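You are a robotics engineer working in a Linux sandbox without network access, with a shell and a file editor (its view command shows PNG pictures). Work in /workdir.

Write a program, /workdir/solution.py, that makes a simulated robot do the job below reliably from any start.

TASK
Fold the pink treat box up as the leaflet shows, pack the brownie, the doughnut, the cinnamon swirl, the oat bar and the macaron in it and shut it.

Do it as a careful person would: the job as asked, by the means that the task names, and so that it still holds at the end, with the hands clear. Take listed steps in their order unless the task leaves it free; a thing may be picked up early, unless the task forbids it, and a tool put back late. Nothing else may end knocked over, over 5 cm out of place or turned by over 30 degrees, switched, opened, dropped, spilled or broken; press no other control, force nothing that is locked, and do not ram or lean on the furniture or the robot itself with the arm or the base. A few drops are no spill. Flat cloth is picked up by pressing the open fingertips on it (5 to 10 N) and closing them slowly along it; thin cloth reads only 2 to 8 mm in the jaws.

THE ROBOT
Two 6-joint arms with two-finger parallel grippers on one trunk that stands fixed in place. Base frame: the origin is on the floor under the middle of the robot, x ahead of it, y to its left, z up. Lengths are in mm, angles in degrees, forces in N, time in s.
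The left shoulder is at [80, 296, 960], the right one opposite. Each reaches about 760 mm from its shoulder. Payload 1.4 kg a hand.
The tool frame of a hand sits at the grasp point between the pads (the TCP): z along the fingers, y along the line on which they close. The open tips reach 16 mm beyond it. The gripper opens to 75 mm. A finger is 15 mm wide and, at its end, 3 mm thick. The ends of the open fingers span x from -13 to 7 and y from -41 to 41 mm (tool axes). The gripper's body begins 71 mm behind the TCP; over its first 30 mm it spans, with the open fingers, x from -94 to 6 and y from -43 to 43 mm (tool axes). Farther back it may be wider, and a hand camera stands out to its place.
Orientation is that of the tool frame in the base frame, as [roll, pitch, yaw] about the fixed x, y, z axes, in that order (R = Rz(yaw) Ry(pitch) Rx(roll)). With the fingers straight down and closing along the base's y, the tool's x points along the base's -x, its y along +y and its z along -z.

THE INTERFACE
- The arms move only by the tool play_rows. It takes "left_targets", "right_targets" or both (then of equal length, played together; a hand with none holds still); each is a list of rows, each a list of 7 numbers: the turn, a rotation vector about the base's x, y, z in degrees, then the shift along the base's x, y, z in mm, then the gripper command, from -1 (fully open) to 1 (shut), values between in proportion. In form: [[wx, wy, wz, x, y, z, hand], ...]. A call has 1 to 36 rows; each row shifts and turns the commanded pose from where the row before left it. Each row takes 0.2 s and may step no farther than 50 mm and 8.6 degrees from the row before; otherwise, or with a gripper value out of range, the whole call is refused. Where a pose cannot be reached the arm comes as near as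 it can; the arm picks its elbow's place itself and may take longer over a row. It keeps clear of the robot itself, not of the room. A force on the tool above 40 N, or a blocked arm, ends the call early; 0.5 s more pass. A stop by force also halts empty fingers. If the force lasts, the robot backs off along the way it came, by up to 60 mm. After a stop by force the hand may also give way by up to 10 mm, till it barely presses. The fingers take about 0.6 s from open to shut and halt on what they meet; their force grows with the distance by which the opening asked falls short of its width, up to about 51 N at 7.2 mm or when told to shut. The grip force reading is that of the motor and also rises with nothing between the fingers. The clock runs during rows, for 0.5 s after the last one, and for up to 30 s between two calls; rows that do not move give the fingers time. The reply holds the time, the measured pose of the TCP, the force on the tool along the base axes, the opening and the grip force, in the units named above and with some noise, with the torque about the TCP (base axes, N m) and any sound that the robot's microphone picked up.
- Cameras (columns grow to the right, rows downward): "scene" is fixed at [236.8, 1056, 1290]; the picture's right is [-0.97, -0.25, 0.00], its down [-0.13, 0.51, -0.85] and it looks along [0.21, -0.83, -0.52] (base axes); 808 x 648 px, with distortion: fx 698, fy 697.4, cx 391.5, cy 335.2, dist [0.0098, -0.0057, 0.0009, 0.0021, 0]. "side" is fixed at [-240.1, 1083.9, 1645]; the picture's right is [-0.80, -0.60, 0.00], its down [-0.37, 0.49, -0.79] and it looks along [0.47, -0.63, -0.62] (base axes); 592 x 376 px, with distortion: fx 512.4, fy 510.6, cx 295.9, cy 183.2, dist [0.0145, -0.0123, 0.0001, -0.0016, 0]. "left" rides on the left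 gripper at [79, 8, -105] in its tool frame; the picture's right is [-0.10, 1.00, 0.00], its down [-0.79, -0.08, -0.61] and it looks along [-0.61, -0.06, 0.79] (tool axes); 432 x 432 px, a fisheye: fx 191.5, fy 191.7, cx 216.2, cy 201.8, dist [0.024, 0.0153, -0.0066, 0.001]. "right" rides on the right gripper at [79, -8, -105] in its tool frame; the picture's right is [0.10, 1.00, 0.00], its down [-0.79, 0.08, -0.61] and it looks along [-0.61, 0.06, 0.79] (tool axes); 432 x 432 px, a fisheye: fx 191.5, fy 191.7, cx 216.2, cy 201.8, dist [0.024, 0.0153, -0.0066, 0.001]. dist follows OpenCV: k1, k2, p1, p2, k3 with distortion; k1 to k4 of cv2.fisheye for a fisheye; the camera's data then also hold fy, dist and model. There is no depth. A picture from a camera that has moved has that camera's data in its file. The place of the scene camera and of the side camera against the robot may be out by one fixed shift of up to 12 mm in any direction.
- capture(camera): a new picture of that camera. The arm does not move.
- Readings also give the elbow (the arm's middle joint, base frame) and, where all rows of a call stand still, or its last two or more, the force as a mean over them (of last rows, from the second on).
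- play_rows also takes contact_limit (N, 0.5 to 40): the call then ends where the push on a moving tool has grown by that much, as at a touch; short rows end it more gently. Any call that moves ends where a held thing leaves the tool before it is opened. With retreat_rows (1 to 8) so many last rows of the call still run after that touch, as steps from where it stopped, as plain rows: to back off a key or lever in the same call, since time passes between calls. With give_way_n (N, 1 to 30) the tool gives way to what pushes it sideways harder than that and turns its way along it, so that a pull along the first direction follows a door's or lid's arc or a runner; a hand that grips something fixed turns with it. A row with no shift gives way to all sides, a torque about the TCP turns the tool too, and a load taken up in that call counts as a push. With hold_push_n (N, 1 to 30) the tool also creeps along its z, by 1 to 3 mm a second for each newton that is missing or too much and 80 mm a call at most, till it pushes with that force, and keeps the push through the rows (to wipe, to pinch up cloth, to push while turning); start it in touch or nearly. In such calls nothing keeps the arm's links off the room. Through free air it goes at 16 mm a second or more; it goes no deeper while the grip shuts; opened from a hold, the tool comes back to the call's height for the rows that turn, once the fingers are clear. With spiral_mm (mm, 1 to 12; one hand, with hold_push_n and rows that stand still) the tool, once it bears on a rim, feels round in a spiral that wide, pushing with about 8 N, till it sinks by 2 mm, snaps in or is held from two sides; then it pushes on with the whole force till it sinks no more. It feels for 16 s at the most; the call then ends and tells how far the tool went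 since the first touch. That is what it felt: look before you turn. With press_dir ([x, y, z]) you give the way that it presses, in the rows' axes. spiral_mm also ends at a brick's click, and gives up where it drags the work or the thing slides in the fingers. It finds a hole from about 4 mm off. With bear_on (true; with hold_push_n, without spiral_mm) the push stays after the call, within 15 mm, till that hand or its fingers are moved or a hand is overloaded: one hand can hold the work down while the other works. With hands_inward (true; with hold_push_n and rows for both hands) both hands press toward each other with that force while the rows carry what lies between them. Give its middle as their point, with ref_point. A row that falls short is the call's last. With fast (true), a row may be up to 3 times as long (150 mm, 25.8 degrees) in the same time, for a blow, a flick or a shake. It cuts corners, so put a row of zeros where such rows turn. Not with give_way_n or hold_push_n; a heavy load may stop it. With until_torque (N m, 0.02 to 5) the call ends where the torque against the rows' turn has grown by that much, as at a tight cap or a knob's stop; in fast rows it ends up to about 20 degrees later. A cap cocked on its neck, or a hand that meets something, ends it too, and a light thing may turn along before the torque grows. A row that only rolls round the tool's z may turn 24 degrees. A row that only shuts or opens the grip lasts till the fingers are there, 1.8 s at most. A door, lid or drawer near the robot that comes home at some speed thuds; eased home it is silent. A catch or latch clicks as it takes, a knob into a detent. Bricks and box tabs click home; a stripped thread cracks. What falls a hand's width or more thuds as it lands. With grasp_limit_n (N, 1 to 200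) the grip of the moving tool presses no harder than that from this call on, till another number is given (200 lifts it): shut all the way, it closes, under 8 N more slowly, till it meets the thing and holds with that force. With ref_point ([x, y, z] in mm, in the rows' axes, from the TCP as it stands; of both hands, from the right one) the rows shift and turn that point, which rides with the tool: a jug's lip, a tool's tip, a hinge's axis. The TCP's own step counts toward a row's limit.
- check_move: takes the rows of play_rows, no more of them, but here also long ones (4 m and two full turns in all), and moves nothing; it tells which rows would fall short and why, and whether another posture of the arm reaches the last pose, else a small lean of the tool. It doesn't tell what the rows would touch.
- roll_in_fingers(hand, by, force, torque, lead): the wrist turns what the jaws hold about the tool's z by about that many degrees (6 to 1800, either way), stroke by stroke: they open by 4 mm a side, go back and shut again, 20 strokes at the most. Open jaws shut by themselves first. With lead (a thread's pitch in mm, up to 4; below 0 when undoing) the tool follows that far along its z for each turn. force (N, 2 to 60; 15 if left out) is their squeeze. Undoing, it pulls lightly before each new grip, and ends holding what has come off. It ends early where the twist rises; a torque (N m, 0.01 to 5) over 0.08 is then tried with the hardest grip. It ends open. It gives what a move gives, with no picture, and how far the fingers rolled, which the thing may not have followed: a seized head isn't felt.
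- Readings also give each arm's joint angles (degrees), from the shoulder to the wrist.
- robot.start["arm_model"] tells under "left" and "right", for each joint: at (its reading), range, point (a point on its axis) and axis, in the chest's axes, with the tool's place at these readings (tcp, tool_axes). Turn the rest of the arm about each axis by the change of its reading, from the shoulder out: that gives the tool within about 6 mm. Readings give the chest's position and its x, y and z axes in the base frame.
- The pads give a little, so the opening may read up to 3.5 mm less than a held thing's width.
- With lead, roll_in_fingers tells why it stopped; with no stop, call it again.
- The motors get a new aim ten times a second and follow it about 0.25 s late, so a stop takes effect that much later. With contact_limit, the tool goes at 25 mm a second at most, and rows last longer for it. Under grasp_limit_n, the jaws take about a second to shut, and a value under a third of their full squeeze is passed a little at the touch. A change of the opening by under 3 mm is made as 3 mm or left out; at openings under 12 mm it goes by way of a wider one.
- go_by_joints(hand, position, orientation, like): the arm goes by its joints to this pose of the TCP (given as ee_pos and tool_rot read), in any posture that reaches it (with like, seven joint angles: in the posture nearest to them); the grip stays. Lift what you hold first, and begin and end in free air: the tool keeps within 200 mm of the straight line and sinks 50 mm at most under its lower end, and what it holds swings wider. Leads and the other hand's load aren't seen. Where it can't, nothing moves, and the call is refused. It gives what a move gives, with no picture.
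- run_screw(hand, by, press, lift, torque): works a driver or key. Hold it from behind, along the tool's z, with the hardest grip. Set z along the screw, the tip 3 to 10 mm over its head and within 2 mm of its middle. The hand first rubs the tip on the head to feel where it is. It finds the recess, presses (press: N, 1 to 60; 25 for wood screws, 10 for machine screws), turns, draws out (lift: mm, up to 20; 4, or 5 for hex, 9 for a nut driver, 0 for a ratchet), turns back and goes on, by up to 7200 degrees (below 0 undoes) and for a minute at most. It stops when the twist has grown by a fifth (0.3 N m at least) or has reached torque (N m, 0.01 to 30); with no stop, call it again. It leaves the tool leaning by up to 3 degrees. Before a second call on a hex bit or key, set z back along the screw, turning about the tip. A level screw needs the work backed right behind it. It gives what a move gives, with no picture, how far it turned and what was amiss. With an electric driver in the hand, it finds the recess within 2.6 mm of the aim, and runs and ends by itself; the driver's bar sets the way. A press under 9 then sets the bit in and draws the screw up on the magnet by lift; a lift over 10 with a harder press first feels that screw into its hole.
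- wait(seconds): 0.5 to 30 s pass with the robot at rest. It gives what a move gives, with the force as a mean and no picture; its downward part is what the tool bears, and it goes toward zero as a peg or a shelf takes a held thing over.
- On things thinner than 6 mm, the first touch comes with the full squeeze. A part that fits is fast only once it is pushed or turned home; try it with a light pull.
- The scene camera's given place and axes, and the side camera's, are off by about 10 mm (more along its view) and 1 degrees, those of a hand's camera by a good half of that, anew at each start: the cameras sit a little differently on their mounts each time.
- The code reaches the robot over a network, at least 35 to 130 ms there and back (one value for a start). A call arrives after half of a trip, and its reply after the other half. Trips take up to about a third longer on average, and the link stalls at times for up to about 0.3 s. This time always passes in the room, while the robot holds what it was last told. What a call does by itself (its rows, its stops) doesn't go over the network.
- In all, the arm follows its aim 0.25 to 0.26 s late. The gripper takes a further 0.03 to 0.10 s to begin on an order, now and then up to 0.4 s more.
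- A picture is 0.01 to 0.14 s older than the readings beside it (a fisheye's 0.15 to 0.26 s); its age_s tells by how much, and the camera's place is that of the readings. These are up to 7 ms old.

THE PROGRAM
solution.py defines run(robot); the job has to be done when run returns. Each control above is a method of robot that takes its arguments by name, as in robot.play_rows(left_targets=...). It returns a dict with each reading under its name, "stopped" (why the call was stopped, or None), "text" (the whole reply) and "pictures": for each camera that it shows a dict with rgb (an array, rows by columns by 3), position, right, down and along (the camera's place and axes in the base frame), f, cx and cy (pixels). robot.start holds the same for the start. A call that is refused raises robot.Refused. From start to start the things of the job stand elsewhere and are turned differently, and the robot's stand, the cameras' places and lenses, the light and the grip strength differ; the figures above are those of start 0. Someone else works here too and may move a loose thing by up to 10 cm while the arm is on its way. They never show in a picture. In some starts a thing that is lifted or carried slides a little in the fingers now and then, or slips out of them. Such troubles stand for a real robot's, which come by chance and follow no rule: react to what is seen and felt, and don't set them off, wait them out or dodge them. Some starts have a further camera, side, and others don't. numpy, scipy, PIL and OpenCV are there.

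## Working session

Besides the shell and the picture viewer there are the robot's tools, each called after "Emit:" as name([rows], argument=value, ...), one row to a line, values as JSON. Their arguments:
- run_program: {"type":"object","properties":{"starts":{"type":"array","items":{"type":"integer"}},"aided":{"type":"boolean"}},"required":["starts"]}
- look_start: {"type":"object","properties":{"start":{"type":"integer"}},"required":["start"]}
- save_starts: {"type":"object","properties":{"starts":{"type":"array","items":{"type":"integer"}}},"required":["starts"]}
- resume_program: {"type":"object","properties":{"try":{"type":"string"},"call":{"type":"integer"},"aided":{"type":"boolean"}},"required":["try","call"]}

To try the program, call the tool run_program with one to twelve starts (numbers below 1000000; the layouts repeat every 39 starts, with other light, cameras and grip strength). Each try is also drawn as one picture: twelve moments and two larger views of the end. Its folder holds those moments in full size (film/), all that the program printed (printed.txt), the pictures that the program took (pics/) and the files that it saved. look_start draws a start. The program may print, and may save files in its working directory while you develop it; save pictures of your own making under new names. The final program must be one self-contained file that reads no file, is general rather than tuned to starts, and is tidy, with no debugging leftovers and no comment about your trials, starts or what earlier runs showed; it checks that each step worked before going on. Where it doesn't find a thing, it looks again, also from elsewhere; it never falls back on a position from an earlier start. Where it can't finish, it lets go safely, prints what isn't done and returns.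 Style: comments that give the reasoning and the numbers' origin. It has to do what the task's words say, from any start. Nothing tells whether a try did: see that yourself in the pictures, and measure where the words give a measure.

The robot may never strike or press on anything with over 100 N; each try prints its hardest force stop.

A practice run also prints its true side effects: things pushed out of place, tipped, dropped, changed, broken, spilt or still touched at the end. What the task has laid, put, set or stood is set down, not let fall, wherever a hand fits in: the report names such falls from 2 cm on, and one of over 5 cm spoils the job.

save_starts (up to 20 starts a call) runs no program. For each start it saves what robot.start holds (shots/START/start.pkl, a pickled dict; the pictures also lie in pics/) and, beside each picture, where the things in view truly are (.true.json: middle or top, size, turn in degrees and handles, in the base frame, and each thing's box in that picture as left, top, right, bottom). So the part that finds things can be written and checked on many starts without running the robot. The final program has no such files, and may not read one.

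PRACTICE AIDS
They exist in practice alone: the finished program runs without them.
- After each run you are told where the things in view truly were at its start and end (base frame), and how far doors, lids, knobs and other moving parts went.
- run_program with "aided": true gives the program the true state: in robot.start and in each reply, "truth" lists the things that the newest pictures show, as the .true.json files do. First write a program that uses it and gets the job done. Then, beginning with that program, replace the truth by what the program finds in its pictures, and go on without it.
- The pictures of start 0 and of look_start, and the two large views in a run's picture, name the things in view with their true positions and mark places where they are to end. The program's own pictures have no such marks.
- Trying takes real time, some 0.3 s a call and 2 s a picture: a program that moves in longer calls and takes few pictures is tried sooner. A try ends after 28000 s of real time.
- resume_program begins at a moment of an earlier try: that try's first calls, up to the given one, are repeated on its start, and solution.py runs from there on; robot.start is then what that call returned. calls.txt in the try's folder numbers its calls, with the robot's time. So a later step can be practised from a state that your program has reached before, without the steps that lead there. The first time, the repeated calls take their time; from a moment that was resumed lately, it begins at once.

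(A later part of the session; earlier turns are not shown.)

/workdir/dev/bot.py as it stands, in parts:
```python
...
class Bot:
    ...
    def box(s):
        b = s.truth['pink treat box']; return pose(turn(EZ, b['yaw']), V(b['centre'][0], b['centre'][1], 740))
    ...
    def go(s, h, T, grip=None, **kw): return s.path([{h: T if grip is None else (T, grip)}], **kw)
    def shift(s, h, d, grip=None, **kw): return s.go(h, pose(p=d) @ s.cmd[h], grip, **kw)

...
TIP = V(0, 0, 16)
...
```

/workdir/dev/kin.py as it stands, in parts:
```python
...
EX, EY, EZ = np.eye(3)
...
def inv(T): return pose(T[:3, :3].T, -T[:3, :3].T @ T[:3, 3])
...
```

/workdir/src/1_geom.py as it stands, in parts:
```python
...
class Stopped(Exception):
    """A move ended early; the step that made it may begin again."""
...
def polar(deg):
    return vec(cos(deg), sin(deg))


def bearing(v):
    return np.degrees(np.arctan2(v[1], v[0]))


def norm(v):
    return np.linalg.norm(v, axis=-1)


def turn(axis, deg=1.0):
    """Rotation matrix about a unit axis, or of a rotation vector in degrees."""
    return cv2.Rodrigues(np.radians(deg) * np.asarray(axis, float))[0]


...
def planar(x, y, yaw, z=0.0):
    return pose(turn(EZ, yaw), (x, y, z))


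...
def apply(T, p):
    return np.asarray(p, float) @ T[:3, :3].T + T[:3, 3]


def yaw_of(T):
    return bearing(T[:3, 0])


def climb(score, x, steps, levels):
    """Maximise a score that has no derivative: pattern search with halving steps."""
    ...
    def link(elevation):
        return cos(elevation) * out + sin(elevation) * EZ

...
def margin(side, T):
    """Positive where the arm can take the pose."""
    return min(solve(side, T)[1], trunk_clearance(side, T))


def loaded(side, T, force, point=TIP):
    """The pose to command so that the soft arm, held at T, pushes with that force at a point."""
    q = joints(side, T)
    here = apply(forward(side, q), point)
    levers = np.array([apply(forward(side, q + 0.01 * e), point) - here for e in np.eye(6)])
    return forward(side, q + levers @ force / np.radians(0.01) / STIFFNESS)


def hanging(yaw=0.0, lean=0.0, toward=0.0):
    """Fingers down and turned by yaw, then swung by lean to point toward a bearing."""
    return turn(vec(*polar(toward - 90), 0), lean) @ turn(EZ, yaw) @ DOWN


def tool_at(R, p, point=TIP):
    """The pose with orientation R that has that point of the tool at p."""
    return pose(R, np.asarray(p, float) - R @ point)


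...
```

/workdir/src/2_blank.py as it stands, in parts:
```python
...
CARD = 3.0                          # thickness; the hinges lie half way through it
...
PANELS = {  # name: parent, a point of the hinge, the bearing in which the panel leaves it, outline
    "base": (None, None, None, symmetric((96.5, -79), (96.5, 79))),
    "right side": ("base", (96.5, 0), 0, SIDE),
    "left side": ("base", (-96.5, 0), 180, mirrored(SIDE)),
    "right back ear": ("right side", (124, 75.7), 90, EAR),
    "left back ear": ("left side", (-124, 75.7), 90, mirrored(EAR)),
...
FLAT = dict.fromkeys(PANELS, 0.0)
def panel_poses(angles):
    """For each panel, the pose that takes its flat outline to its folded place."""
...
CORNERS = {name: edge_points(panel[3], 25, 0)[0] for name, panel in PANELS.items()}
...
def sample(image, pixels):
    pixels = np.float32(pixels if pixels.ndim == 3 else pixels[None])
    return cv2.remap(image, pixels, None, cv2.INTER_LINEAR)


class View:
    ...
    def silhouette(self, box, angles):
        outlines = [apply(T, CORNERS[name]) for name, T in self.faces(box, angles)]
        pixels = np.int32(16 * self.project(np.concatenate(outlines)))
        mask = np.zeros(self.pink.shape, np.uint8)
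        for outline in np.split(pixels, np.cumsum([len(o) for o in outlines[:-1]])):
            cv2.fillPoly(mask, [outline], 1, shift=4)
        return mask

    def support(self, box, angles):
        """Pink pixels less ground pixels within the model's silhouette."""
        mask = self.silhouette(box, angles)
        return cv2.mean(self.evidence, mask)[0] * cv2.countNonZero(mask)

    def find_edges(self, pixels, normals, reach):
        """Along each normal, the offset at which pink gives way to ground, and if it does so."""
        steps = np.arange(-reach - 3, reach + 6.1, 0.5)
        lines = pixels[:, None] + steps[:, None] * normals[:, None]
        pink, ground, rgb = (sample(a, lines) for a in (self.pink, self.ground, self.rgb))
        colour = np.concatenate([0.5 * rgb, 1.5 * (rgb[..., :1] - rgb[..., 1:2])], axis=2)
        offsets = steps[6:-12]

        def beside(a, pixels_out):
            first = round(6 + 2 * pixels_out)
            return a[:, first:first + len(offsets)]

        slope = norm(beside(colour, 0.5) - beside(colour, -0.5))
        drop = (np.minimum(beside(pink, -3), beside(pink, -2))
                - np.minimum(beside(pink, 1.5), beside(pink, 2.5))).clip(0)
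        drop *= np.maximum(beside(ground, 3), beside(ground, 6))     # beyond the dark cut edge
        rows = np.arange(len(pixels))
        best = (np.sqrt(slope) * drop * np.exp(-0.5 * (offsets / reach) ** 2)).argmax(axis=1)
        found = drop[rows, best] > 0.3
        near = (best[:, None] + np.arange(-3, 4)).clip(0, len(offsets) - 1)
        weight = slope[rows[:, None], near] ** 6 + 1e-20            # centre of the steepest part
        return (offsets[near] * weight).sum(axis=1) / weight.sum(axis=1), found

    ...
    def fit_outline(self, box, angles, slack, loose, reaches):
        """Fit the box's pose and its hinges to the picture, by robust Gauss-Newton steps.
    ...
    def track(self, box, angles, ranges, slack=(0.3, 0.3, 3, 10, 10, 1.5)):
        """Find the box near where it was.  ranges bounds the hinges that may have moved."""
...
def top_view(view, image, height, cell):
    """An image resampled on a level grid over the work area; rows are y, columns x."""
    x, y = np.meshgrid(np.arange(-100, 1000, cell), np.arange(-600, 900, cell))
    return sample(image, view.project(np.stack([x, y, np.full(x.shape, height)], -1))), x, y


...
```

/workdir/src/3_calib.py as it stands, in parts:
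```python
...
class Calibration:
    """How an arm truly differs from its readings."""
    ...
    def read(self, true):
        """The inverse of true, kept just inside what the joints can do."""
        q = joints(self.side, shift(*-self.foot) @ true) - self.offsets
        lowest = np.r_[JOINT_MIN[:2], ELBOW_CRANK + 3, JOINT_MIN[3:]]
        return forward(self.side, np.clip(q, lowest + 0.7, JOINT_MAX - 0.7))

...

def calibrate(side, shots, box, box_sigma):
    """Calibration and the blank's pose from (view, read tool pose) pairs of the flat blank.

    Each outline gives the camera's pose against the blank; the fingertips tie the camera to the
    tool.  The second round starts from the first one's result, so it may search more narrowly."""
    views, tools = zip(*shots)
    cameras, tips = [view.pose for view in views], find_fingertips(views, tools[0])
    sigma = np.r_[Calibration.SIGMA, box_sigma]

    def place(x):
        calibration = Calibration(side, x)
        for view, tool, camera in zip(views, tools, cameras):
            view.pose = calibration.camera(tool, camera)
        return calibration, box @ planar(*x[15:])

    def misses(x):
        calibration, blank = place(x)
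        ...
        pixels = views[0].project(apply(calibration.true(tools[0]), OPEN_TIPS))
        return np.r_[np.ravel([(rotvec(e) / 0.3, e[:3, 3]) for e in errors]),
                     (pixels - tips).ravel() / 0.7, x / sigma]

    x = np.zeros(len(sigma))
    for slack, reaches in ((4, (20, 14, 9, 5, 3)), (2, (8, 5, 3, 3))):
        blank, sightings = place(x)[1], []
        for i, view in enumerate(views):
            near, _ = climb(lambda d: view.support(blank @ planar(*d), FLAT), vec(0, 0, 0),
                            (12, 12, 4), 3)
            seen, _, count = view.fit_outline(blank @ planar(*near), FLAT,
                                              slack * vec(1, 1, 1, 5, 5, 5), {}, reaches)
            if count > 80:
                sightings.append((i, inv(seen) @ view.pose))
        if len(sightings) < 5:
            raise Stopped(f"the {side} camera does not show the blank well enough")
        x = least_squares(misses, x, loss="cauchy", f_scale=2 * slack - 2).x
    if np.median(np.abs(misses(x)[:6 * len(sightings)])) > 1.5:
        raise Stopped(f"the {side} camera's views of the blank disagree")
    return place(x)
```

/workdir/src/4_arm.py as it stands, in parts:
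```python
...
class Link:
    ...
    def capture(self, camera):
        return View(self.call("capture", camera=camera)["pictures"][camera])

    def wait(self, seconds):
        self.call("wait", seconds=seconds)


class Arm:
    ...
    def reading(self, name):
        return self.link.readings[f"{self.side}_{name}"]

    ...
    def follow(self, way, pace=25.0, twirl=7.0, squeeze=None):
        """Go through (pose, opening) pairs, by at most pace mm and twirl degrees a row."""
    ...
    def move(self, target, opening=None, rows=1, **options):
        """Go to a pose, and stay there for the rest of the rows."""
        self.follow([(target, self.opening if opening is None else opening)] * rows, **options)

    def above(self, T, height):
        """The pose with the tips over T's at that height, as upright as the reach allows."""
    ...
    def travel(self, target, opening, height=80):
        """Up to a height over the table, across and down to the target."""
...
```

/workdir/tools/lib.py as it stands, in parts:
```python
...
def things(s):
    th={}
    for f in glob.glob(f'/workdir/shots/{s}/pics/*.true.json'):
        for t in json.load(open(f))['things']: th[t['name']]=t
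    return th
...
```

```bash
cd /workdir; ls runs | tr '\n' ' '; cat runs/047_start1/log.txt | cut -c1-210 | head -70
```

```text
003_start1 004_start21 005_start21 006_start21 007_start21 008_start21 009_start21 010_start21 011_start21 012_start1 013_start1 014_start1 015_start1 016_start1 017_start1 018_start1 019_start1 020_start1 021_start1 022_start1 023_start1 024_start3 025_start3 026_start3 027_start3 028_start3 029_start3 030_start3 031_start3 032_start1 032_start3 033_start1 033_start3 034_start1 035_start1 036_start1 037_start1 038_start1 039_start1 040_start1 041_start1 042_start1 043_start1 044_start1 045_start1 046_start1 047_start1 048_start1 049_start1 050_start1 050_start16 050_start33 050_start4 051_start1 052_start1 053_start1 054_start1 055_start1 055_start33 055_start4 056_start33 057_start33 058_start33 059_start33 060_start33 061_start33 062_start33 063_start33 064_start33 065_start33 066_start33 067_start33 068_start33 069_start33 070_start33 071_start33 072_start33 073_start33 074_start33 075_start33 076_start33 077_start33 078_start33 079_start33 080_start33 081_start33 082_start33 083_start1 083_start4 084_start33 085_start33 086_start1 087_start33 279.8 pin: l p[382.  248.5 755.8] e[ -6.7 -14.3  15.5] r[-4.9  2.7  1.5] F[-1.1  1.4 21.4] g0.0 | box 381,231,741,2,t0 FW=0 LFE=77 RFE=79 LBE=79 RBE=79 LS=80 RS=80 
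margins [  2.4 -19.6]
288 under: pin[78.1 -0.2 28.3] out[78.9 27.8] F[5.5 1.8] g0.0/44.3 box 381,231,741,2,t0 FW=2 WT=12 IW=46 RFE=79 LBE=79 RBE=79 LS=80 RS=80
290 arc: pin[  0.3   0.5 100.1] out[ 1.2 99.5] F[4.5 0.9] g0.0/44.4 box 381,231,741,2,t0 FW=70 WT=9 IW=36 RFE=84 LBE=79 RBE=79 LS=76 RS=77
292 roll 135 -15,90: pin[-15.4   0.7  95.1] out[-14.6  94.6] F[4.7 3.3] g0.0/44.4 box 381,231,741,2,t0 FW=75 WT=11 IW=43 RFE=86 LBE=79 RBE=79 LS=76 RS=77
293 roll 155 -22,77: pin[-28.    1.9  85.1] out[-8.5 77.1] F[3.3 3.8] g20.1/0.5 box 381,231,741,2,t0 FW=84 WT=13 IW=48 LFE=88 RFE=88 LBE=79 RBE=79 RS=77
294 roll 175 -26,64: pin[-38.8   3.2  74.5] out[20.6 60.2] F[-1.3  4.9] g60.1/0.6 box 381,231,741,2,t0 FW=90 WT=10 IW=64 LFE=90 RFE=90 LBE=79 RBE=79 RS=77
296 roll 195 -27,51: pin[-39.6   3.8  63.7] out[31.5 59.9] F[2.5 7. ] g70.2/0.6 box 381,231,741,2,t0 FW=89 WT=8 IW=82 LFE=90 RFE=90 LBE=79 RBE=79 RS=78
299 press 174: pin[-39.7  -1.5  53.4] out[26.7 53.7] F[-0.6  7.7] g65.4/0.8 box 381,231,741,2,t0 FW=89 WT=9 IW=94 LFE=90 RFE=90 LBE=79 RBE=79 RS=80
302 press 190: pin[-36.3  -1.2  44.1] out[30.2 44.9] F[-1.9  9.6] g65.5/1.5 box 381,231,741,2,t0 FW=90 WT=12 IW=104 LFE=90 RFE=90 LBE=79 RBE=79 RS=81
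305 press 205: pin[-30.8   0.7  36.8] out[31.  37.8] F[-1.1 10.3] g60.8/1.5 box 381,231,741,2,t0 FW=90 WT=17 IW=111 LFE=90 RFE=90 LBE=79 RBE=79 RS=83
308 press 219: pin[-24.9   1.6  29.9] out[32.2 31.3] F[-2.8 10.2] g56.1/1.2 box 381,231,741,2,t0 FW=89 WT=26 IW=114 LFE=90 RFE=90 LBE=79 RBE=79 RS=85
311 press 233: pin[-19.1   2.   24.8] out[31.4 25.5] F[-5.   7.1] g49.5/2.4 box 381,230,741,2,t0 FW=90 WT=35 IW=117 LFE=90 RFE=90 LBE=79 RBE=79 RS=86
314 shut 28: pin[-24.3   0.8  24.4] out[ 4.5 24.4] F[3.7 2.7] g27.8/2.3 box 381,228,741,2,t0 FW=90 WT=29 IW=123 LFE=90 RFE=90 LBE=79 RBE=79 RS=86
316 shut 18: pin[-14.4   2.3  22.6] out[ 5.4 22.7] F[-0.7  6.2] g18.8/6.3 box 381,228,741,2,t0 FW=90 WT=40 IW=123 LFE=90 RFE=90 LBE=79 RBE=79 RS=87
319 shut 8: pin[-4.8  1.6 21.1] out[ 4.6 21.3] F[-0.9  3.8] g8.4/35.6 box 381,228,741,2,t0 FW=90 WT=57 IW=122 LFE=90 RFE=90 LBE=79 RBE=79 RS=88
320 shut 0: pin[-4.   2.5 21. ] out[ 5.2 21.1] F[-2.1  5.4] g8.2/35.1 box 381,228,741,2,t0 FW=90 WT=58 IW=121 LFE=90 RFE=90 LBE=79 RBE=79 RS=88
323 off: pin[-26.9  -2.2  70.1] out[25.2 61.3] F[-0.9 -9.6] g51.8/14.6 box 377,224,744,1,t2 FW=69 WT=12 IW=93 LFE=85 RFE=85 LBE=79 RBE=79 RS=81 BW=2
```

```bash
cd /workdir; cat runs/083_start4/log.txt | cut -c1-200 | head -30
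```

```text
start 4
0 0 0 4 10 tip [52.2  0.5  0.3] box [27.  1.  0.] 0.0 [-2.1, 0.0, 2.5]
0 0 0 10 10 tip [-18.3   1.3  -0.2] box [-10.   0.   0.] 0.0 [8.3, 0.1, 13.7]
60 0 0 10 10 tip [38.5  0.1  0.8] box [26.  0.  0.] 0.0 [-5.1, -0.2, 8.6]
0 0 15 10 10 tip [-26.5   1.2   2.5] box [-19.   1.   0.] 0.0 [5.1, -0.2, 9.5]
0 0 -15 10 10 tip [49.9  0.3  1.1] box [36.  0.  0.] 0.0 [1.7, 0.7, 13.3]
UNREACH left [ 3.  78.3 29.7 89.3  0.9  3. ] -1.3163152128179831
0 0 0 20 10 tip [-7.2  0.2 -0.1] box [0. 0. 0.] 0.0 [7.1, -1.2, 21.6]
0 0 0 10 25 tip [34.7 -0.9  0.5] box [25.  0.  0.] 0.0 [-7.3, -0.1, 8.6]
0 90 0 10 10 tip [-34.8   1.3   0.5] box [-28.   0.   0.] 0.0 [4.7, 0.0, 7.9]
20 90 10 10 10 tip [ 9.5 -2.6 -2.1] box [ 6. -1.  0.] -1.0 [-10.1, 4.1, 24.4]
0 0 15 4 10 tip [-33.8  -0.    2.3] box [-22.  -1.   0.] 0.0 [3.7, -0.4, 7.0]
```

```bash
cd /workdir; cat > src/5_box.py <<'EOF'

# ----------------------------------------------------------------- keeping track of the box

class Box:
    """What is known of the box: where it stands and how far its hinges are bent."""

    def __init__(self, link, place):
        self.link, self.pose, self.angles, self.cameras = link, place, dict(FLAT), {}

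    def register(self, camera):
        """Correct a fixed camera's pose by the flat blank, which the left hand has measured."""
        view = self.link.capture(camera)
        near, _ = climb(lambda d: view.support(self.pose @ planar(*d), FLAT), vec(0, 0, 0),
                        (12, 12, 3), 3)
        seen, _, _ = view.fit_outline(self.pose @ planar(*near), FLAT, (1, 1, 1, 15, 15, 15), {},
                                      (8, 5, 3, 3))
        view.pose = self.cameras[camera] = self.pose @ inv(seen) @ view.pose
        return view

    def fixed_views(self):
        views = [self.link.capture(camera) for camera in self.cameras]
        for view, T in zip(views, self.cameras.values()):
            view.pose = T
        return views

    def search(self):
        """Find the box anew with the fixed cameras."""
        views = self.fixed_views()

        def score(d):
            return sum(view.support(self.pose @ planar(*d), self.angles) for view in views)

        found = [climb(score, vec(0, 0, yaw), (24, 24, 8), 3) for yaw in (0, -35, 35)]
        self.pose = self.pose @ planar(*max(found, key=lambda f: f[1])[0])

    def look(self, arm, ranges=None):
        """Measure the box from a hand.  Gives how far it has moved at the fingertips."""
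        view, tips = arm.view(), apply(arm.now, TIP)
        before = apply(inv(self.pose), tips)
        for last in (False, True):
            seen, angles, count = view.track(self.pose, self.angles, ranges or {})
            if count > 20 and view.agreement(seen, angles) > 0.8:
                break
            if last:
                raise Stopped("the box does not look as it should")
            self.search()
        # The box stands level; what tilt the fit has is taken out about the fingertips.
        local = apply(inv(seen), tips)
        self.pose = planar(*tips[:2], yaw_of(seen), TABLE) @ shift(*-local[:2], 0)
        self.angles = angles
        return norm((local - before)[:2])

    def approach(self, arm, target, opening, height=80, ranges=None):
        """Go to target(), a pose near the box, looking on the way: it may have been moved."""
        for _ in range(3):
            if margin(arm.side, target()) < -6:
                raise Stopped("the box is out of reach")
            arm.travel(arm.above(target(), height), opening, height)
            if self.look(arm, ranges) < 25:
                arm.travel(target(), opening, height)
                if self.look(arm, ranges) < 12:
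                    return
        raise Stopped("the box does not stay in its place")


class Room:
    """Where on the table the box may go."""

    CELL = 5

    def __init__(self, views, blank):
        grids = [top_view(view, np.maximum(view.table, view.pink * view.silhouette(blank, FLAT)),
                          TABLE, self.CELL) for view in views]
        _, x, y = grids[0]
        free = np.uint8(np.max([grid[0] for grid in grids], axis=0) > 0.5)
        free = cv2.morphologyEx(free, cv2.MORPH_CLOSE, np.ones((5, 5)))
        self.corner, self.edge = vec(x[0, 0], y[0, 0]), x[0, np.argmax(free.mean(axis=0) > 0.25)]
        free[x < self.edge + 10] = 1                # card may stand out over the near edge
        self.clearance = self.CELL * (cv2.distanceTransform(free, cv2.DIST_L2, 3)
                                      - cv2.distanceTransform(1 - free, cv2.DIST_L2, 3))

    def crowding(self, places, angles):
        """For each (x, y, yaw) of the box, by how much it falls short of 20 mm of clearance."""
        outline = np.concatenate([apply(T, CORNERS[n]) for n, T in panel_poses(angles).items()])
        points = np.array([apply(planar(*place), outline)[:, :2] for place in places])
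        return (20 - sample(self.clearance, (points - self.corner) / self.CELL).min(axis=1)).clip(0)

    def place(self, angles, least_y):
        """A free (x, y, yaw) at which the left arm reaches all hinges, near the right arm."""
        # Between x = 370 and 405 both the near and the far flaps are within reach; the whole
        # base has to be on the table.
        places = np.array(list(itertools.product(
            np.maximum(np.arange(370, 406, 5), self.edge + 100), np.arange(least_y, 340, 10),
            (0, -5, 5, -10, 10))))
        cost = np.abs(places - (385, least_y, 0)) @ (0.2, 0.15, 0.5)
        return places[np.argmin(cost + self.crowding(places, angles))]

    def route(self, start, goal, angles):
        """Places from start to goal, bowed aside as far as is needed to miss the other things."""
        k = np.linspace(0, 1, 13)[:, None]
        routes = {(x, y, 0): start + k * (goal - start) + 4 * k * (1 - k) * (x, y, 0)
                  for x in (0, -20, 20) for y in (0, -20, 20, 40, 60)}
        return routes[min(routes, key=lambda bow: norm(bow) / 10
                          + norm(self.crowding(routes[bow], angles)))]

EOF
cat > src/6_fold.py <<'EOF'

# ------------------------------------------------------------------------- folding a flap

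PAD = vec(-3, 0, 16)                # the middle of the fingers' ends, which span x = -13 to 7


class Hinge:
    """Poses for one arm in the upright plane across a hinge of the box.

    u runs outward from the hinge and z up from the table.  The jaws close along u.  lean swings
    the fingers outward in that plane; cant swings them sideways, which only serves the reach.
    The hand's way round and its cant are chosen so that the given (lean, u, z) are in reach."""

    def __init__(self, box, arm, point, leaves, needed, cants=(0,)):
        self.box, self.arm, self.frame = box, arm, planar(*point, leaves)

        def ease(choice):
            self.way_round, self.cant = choice
            return min(8, *(margin(arm.side, self.at(*n)) for n in needed)) - abs(self.cant) / 10

        self.ease = ease(max(itertools.product((1, -1), cants), key=ease))

    def inner(self, gap):
        """The tip of the finger on the box's side, in the tool frame."""
        return TIP + EY * self.way_round * (gap / 2 + 1)

    def outer(self, gap):
        return TIP - EY * self.way_round * gap / 2

    def at(self, lean, u, z, point=TIP, press=0.0, pull=0.0):
        """The pose with that point of the tool at (u, z), pressing down and pulling inward."""
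        R = turn(EY, -lean) @ turn(EX, self.cant) @ hanging(90 * self.way_round)
        frame = self.box.pose @ self.frame
        # The links bend by 0.2 mm per newton, which the joints do not show.
        T = frame @ tool_at(R, (u, 0, z - 0.2 * press), point)
        force = frame[:3, :3] @ (-pull, 0, -press)
        return loaded(self.arm.side, T, force, point) if press or pull else T

    def where(self, point):
        """(u, z) of a point of the tool."""
        return apply(inv(self.box.pose @ self.frame) @ self.arm.now, point)[::2]

    def approach(self, lean, u, z, point, opening, height=80, ranges=None):
        self.box.approach(self.arm, lambda: self.at(lean, u, z, point), opening, height, ranges)


def check_card(arm, name):
    # One layer of the card reads 2.3 to 2.5 mm in the jaws.
    if not 1.2 < arm.gap < 5:
        raise Stopped(f"the {name} is not between the fingers")


class Flap(Hinge):
    """A panel that lies on the table, and the hand that folds it up."""

    def __init__(self, box, arm, name, width, aside=(0, 0)):
        _, point, leaves, _ = PANELS[name]
        super().__init__(box, arm, np.add(point, aside), leaves,
                         [(-6, 25, 25), (46, 15, 22), (47, -25, 25), (0, 0, 45)])
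        self.name, self.width = name, width

    @property
    def angle(self):
        return self.box.angles[self.name]

    def measure(self, expected):
        self.box.angles[self.name] = expected
        self.box.look(self.arm, {self.name: (0, 115)})
        return self.angle

    def stroke(self, top, squeeze, height):
        """Bend the flap up by about top degrees; tells whether its edge was held to the end.

        One fingertip pins the card just inside the hinge, the other pad bites on the flap's cut
        edge, and the hand rolls over the pinning tip."""
        arm, width, gap, press = self.arm, self.width, self.width + 10, 18
        outer = self.outer(gap)
        self.approach(-6, width + 5, 25, outer, gap, height)
        arm.follow([(self.at(-6, width + u, z, outer), gap)
                    for u, z in ((5, 4), (5, -0.7), (-6, -0.7))], pace=6)
        # That has nudged the blank along, so its edge is now known to lie at the fingertip.
        nudged = shift(min(0, self.where(outer)[0] - width + 0.5), 0, 0)
        self.box.pose = self.box.pose @ self.frame @ nudged @ inv(self.frame)
        arm.follow([(self.at(-3.5, width - 1, 0, outer, k * press, 3), gap)
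                    for k in (0.3, 0.7, 1)], pace=6)
        u = self.where(self.inner(gap))[0]
        arm.move(self.at(-2.5, u + 3, CARD, self.inner(gap - 3), press, 3), gap - 25, rows=3,
                 twirl=2, squeeze=squeeze)
        pin = self.inner(arm.gap)
        u = self.where(pin)[0]
        arm.follow([(self.at(lean, u, CARD, pin, np.interp(lean, (30, 80), (press, 0)), 3), gap - 25)
                    for lean in np.arange(0, top + 1, 3.5)], twirl=5)
        held, gap = arm.reading("gripper_force") > 6, arm.gap
        u, z = self.where(self.inner(gap))
        z = max(CARD, z)
        arm.follow([(self.at(top, u, z, self.inner(gap), 4), gap + 3)]
                   + [(self.at(top, u - back, z + up, self.inner(gap + wider), press), gap + wider)
                      for wider, back, up, press in ((8, 0, 0, 2), (14, 0, 1, 0), (20, 3, 5, 0),
                                                     (20, 5, 12, 0))], pace=12)
        return held

    def lift(self):
        """Raise the flap's edge far enough for a finger to get behind it."""
        self.stroke(32, 15, 80)
        self.box.angles[self.name] = 10
        for _ in range(3):
            held = self.stroke(46, 20, 30)
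            if self.measure(25 if held else 10) > (12 if held else 22):
                return
        raise Stopped(f"the {self.name} does not come up")

    def pinch(self):
        """Shut the jaws on the raised flap, which levers it upright, and hold 22 mm of it."""
        arm, width, angle = self.arm, self.width, self.angle
        edge_u, edge_z = width * polar(angle) + (0, CARD / 2)
        depth = min(22, edge_z - 5)
        gap, z = max(30, edge_u + 14), edge_z - depth
        self.approach(0, edge_u + 7, z + 14 if angle < 40 else width + 10, self.outer(gap), gap,
                      20 if angle < 40 else 80)
        start = self.at(0, edge_u + 7, z, self.outer(gap))
        way = [(start, gap)] + [(start, 0)] * 3
        for a in np.minimum((angle + 10, angle + 25, angle + 40, 90), 90):
            u, z = width * polar(a) + (CARD / 2, -CARD / 2 - depth)
            way.append((self.at(0, u, z, self.outer((depth * cos(a) + CARD) / sin(a))), 0))
        arm.follow(way, pace=8, squeeze=25)
        check_card(arm, self.name)
        upright = self.at(0, self.where(TIP)[0], width + CARD / 2 - 22)
        arm.follow([(way[-1][0], 7)] * 2 + [(upright, 7)] * 2 + [(upright, 0)] * 2, pace=8)
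        check_card(arm, self.name)

    def overfold(self, top, seconds):
        """Turn the held flap about its hinge to top degrees, let the crease set, and let go."""
        arm, hinge = self.arm, TIP + EZ * (self.width - 22)
        u = self.where(hinge)[0]
        arm.follow([(self.at(lean, u, CARD / 2, hinge), 0) for lean in np.linspace(0, top - 90, 9)])
        check_card(arm, self.name)
        if seconds:
            arm.link.wait(seconds)
        arm.follow([(self.at(lean, u, 2, hinge), 0) for lean in np.linspace(top - 90, -3, 8)]
                   + [(self.at(-3, u, z, hinge), 40) for z in (2, 2, 45)], twirl=8.3, squeeze=200)
        # A crease keeps 0.51 of its greatest angle, and 0.59 if that was held for 6 s.
        self.measure(top * (0.51 + 0.033 * seconds ** 0.5))

    def fold(self, top, seconds):
        if self.angle < 18:
            self.lift()
        self.pinch()
        self.overfold(top, seconds)

    def flatten(self, top):
        """Press the standing flap far over: one finger pins its parent, the other one pushes."""
        arm, width, start, press = self.arm, self.width, self.angle, 16
        pin = self.inner(OPEN)
        self.approach(0, -42, width + 15, pin, OPEN, width + 15)
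        arm.follow([(self.at(1, -42, 8, pin), OPEN)]
                   + [(self.at(2, -42, CARD, pin, k * press), OPEN) for k in (0, 0.4, 0.7, 1)],
                   pace=12)
        u = self.where(pin)[0]

        def pushing(angle):
            touch = 22 * polar(angle) + CARD / 2 * polar(angle - 90) - (u, CARD / 2)
            edge = touch + (width - 22) * polar(angle)
            lean = bearing(touch) * np.clip(0.1 + (angle - start) / 40, 0.1, 1)
            gap = min(OPEN, touch @ polar(lean) - 2, edge @ polar(lean) - 2)
            return loaded(arm.side, self.at(lean, u, CARD, self.inner(gap), press),
                          EZ * min(0, 7 * cos(angle)), self.outer(gap)), gap

        arm.follow([pushing(angle) for angle in np.linspace(start, top, 28)], squeeze=18)
        arm.link.wait(6)
        arm.follow([pushing(angle) for angle in np.linspace(top, start, 16)]
                   + [(self.at(2, u, CARD, pin, k * press), OPEN) for k in (0.6, 0.3, 0)]
                   + [(self.at(0, u, width + 25, pin), OPEN)])
        self.measure(90)


def fold_ear(box, arm, name):
    """Take an ear by its upper edge and swing it far in, pressing the box down meanwhile."""
    side, (sx, sy) = PANELS[name][0], np.sign(PANELS[name][1])
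    top = 155                                       # springs back to about 85

    def grip(angle, way_round, up=0.0, wall=84.0):
        along, inward = way_round * EY, -sx * EX
        R = np.column_stack([along, np.cross(inward, along), inward])
        # The fingers widen toward their -x, and have to miss the side wall at the end.
        spot = (sx * (124.5 + up), sy * (126.7 if way_round == sy else 115.7), CARD / 2)
        ear = panel_poses({**FLAT, side: 84, name: angle})[name]
        return box.pose @ shift(sx * 40 * (cos(wall) - cos(84)), 0, 0) @ ear @ tool_at(R, spot, PAD)

    def pressed(angle):
        return loaded(arm.side, grip(angle, way), -EZ * np.interp(angle, (20, 90), (7, 10)), 0 * EZ)

    way = max((1, -1), key=lambda w: min(margin(arm.side, grip(angle, w))
                                         for angle in np.linspace(0, top, 12)))
    box.approach(arm, lambda: grip(box.angles[name], way, 40, box.angles[side]), 40,
                 ranges={side: (60, 92)})
    start = box.angles[name]
    arm.follow([(grip(start, way, 0, box.angles[side]), 40)] + [(grip(start, way), 0)] * 5,
               squeeze=30)
    check_card(arm, name)
    arm.follow([(pressed(angle), 0) for angle in np.linspace(start, top, 21)], twirl=8.3)
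    box.angles[name] = 85
    check_card(arm, name)
    arm.link.wait(4)
    arm.follow([(grip(angle, way), 0) for angle in np.linspace(top, 88, 9)]
               + [(grip(88, way, up), 30) for up in (0, 0, 55)], twirl=8.3)
    box.look(arm, {name: (0, 100), side: (60, 92)})

EOF
python3 - <<'EOF'
import re
p='/workdir/src/2_blank.py'; s=open(p).read()
s=s.replace('''    def find_edges(self''','''    def agreement(self, box, angles):
        """1 where the model covers all that is pink and nothing of the ground."""
        return self.support(box, angles) / (self.pink.sum() + 500)

    def find_edges(self''',1)
open(p,'w').write(s)
p='/workdir/src/3_calib.py'; s=open(p).read()
s=s.replace('def calibrate(side, shots, box, box_sigma):','def calibrate(side, shots, box, angles, box_sigma):').replace('pairs of the flat blank.','pairs of the blank.')
s=s.replace('''view.support(blank @ planar(*d), FLAT)''','''view.support(blank @ planar(*d), angles)''').replace('''view.fit_outline(blank @ planar(*near), FLAT,
                                              slack * vec(1, 1, 1, 5, 5, 5), {}, reaches)''','''view.fit_outline(blank @ planar(*near), angles,
                                              slack * vec(1, 1, 1, 5, 5, 5), bent, reaches)''')
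s=s.replace('''    sigma = np.r_[Calibration.SIGMA, box_sigma]
''','''    sigma, bent = np.r_[Calibration.SIGMA, box_sigma], {n: 4 for n in angles if angles[n]}
''')
open(p,'w').write(s)
EOF
grep -n "robot.play_rows\|def take\|def play" -A6 dev/bot.py | head -50
```

```text
11:    def take(s, r):
12-        if 'left_ee_pos' in r: s.r = r
13-        for k, v in r.items():
14-            if not (k.startswith(('left_', 'right_', 'chest', 'stop')) or 'joints allow' in k or k in ('stopped', 'text', 'time', 'truth', 'pictures', 'arm_model', 'taken')): log('  !', k, ':', v)
15-        s.fresh = {t['name']: t for t in r.get('truth') or []}
16-        s.truth.update(s.fresh)
17-        return r
--
54:            r = s.take(s.robot.play_rows(**{h + '_targets': rows[h][i:i + 36] for h in hands}, **kw))
55-            s.hist.append(({h: s.meas(h) for h in MOUNT}, dict(s.cmd), {k: v for k, v in r.items() if 'ft_' in k}))
56-            if r['stopped'] or any(' hand ' in k for k in r):
57-                log('STOP', (r['stopped'] or '')[:80])
58-                for h in hands: s.cmd[h] = s.meas(h)
59-                if getattr(s,'strict',0): log(s.state()); s.cap('scene'); s.save(); raise SystemExit
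60-                break
```

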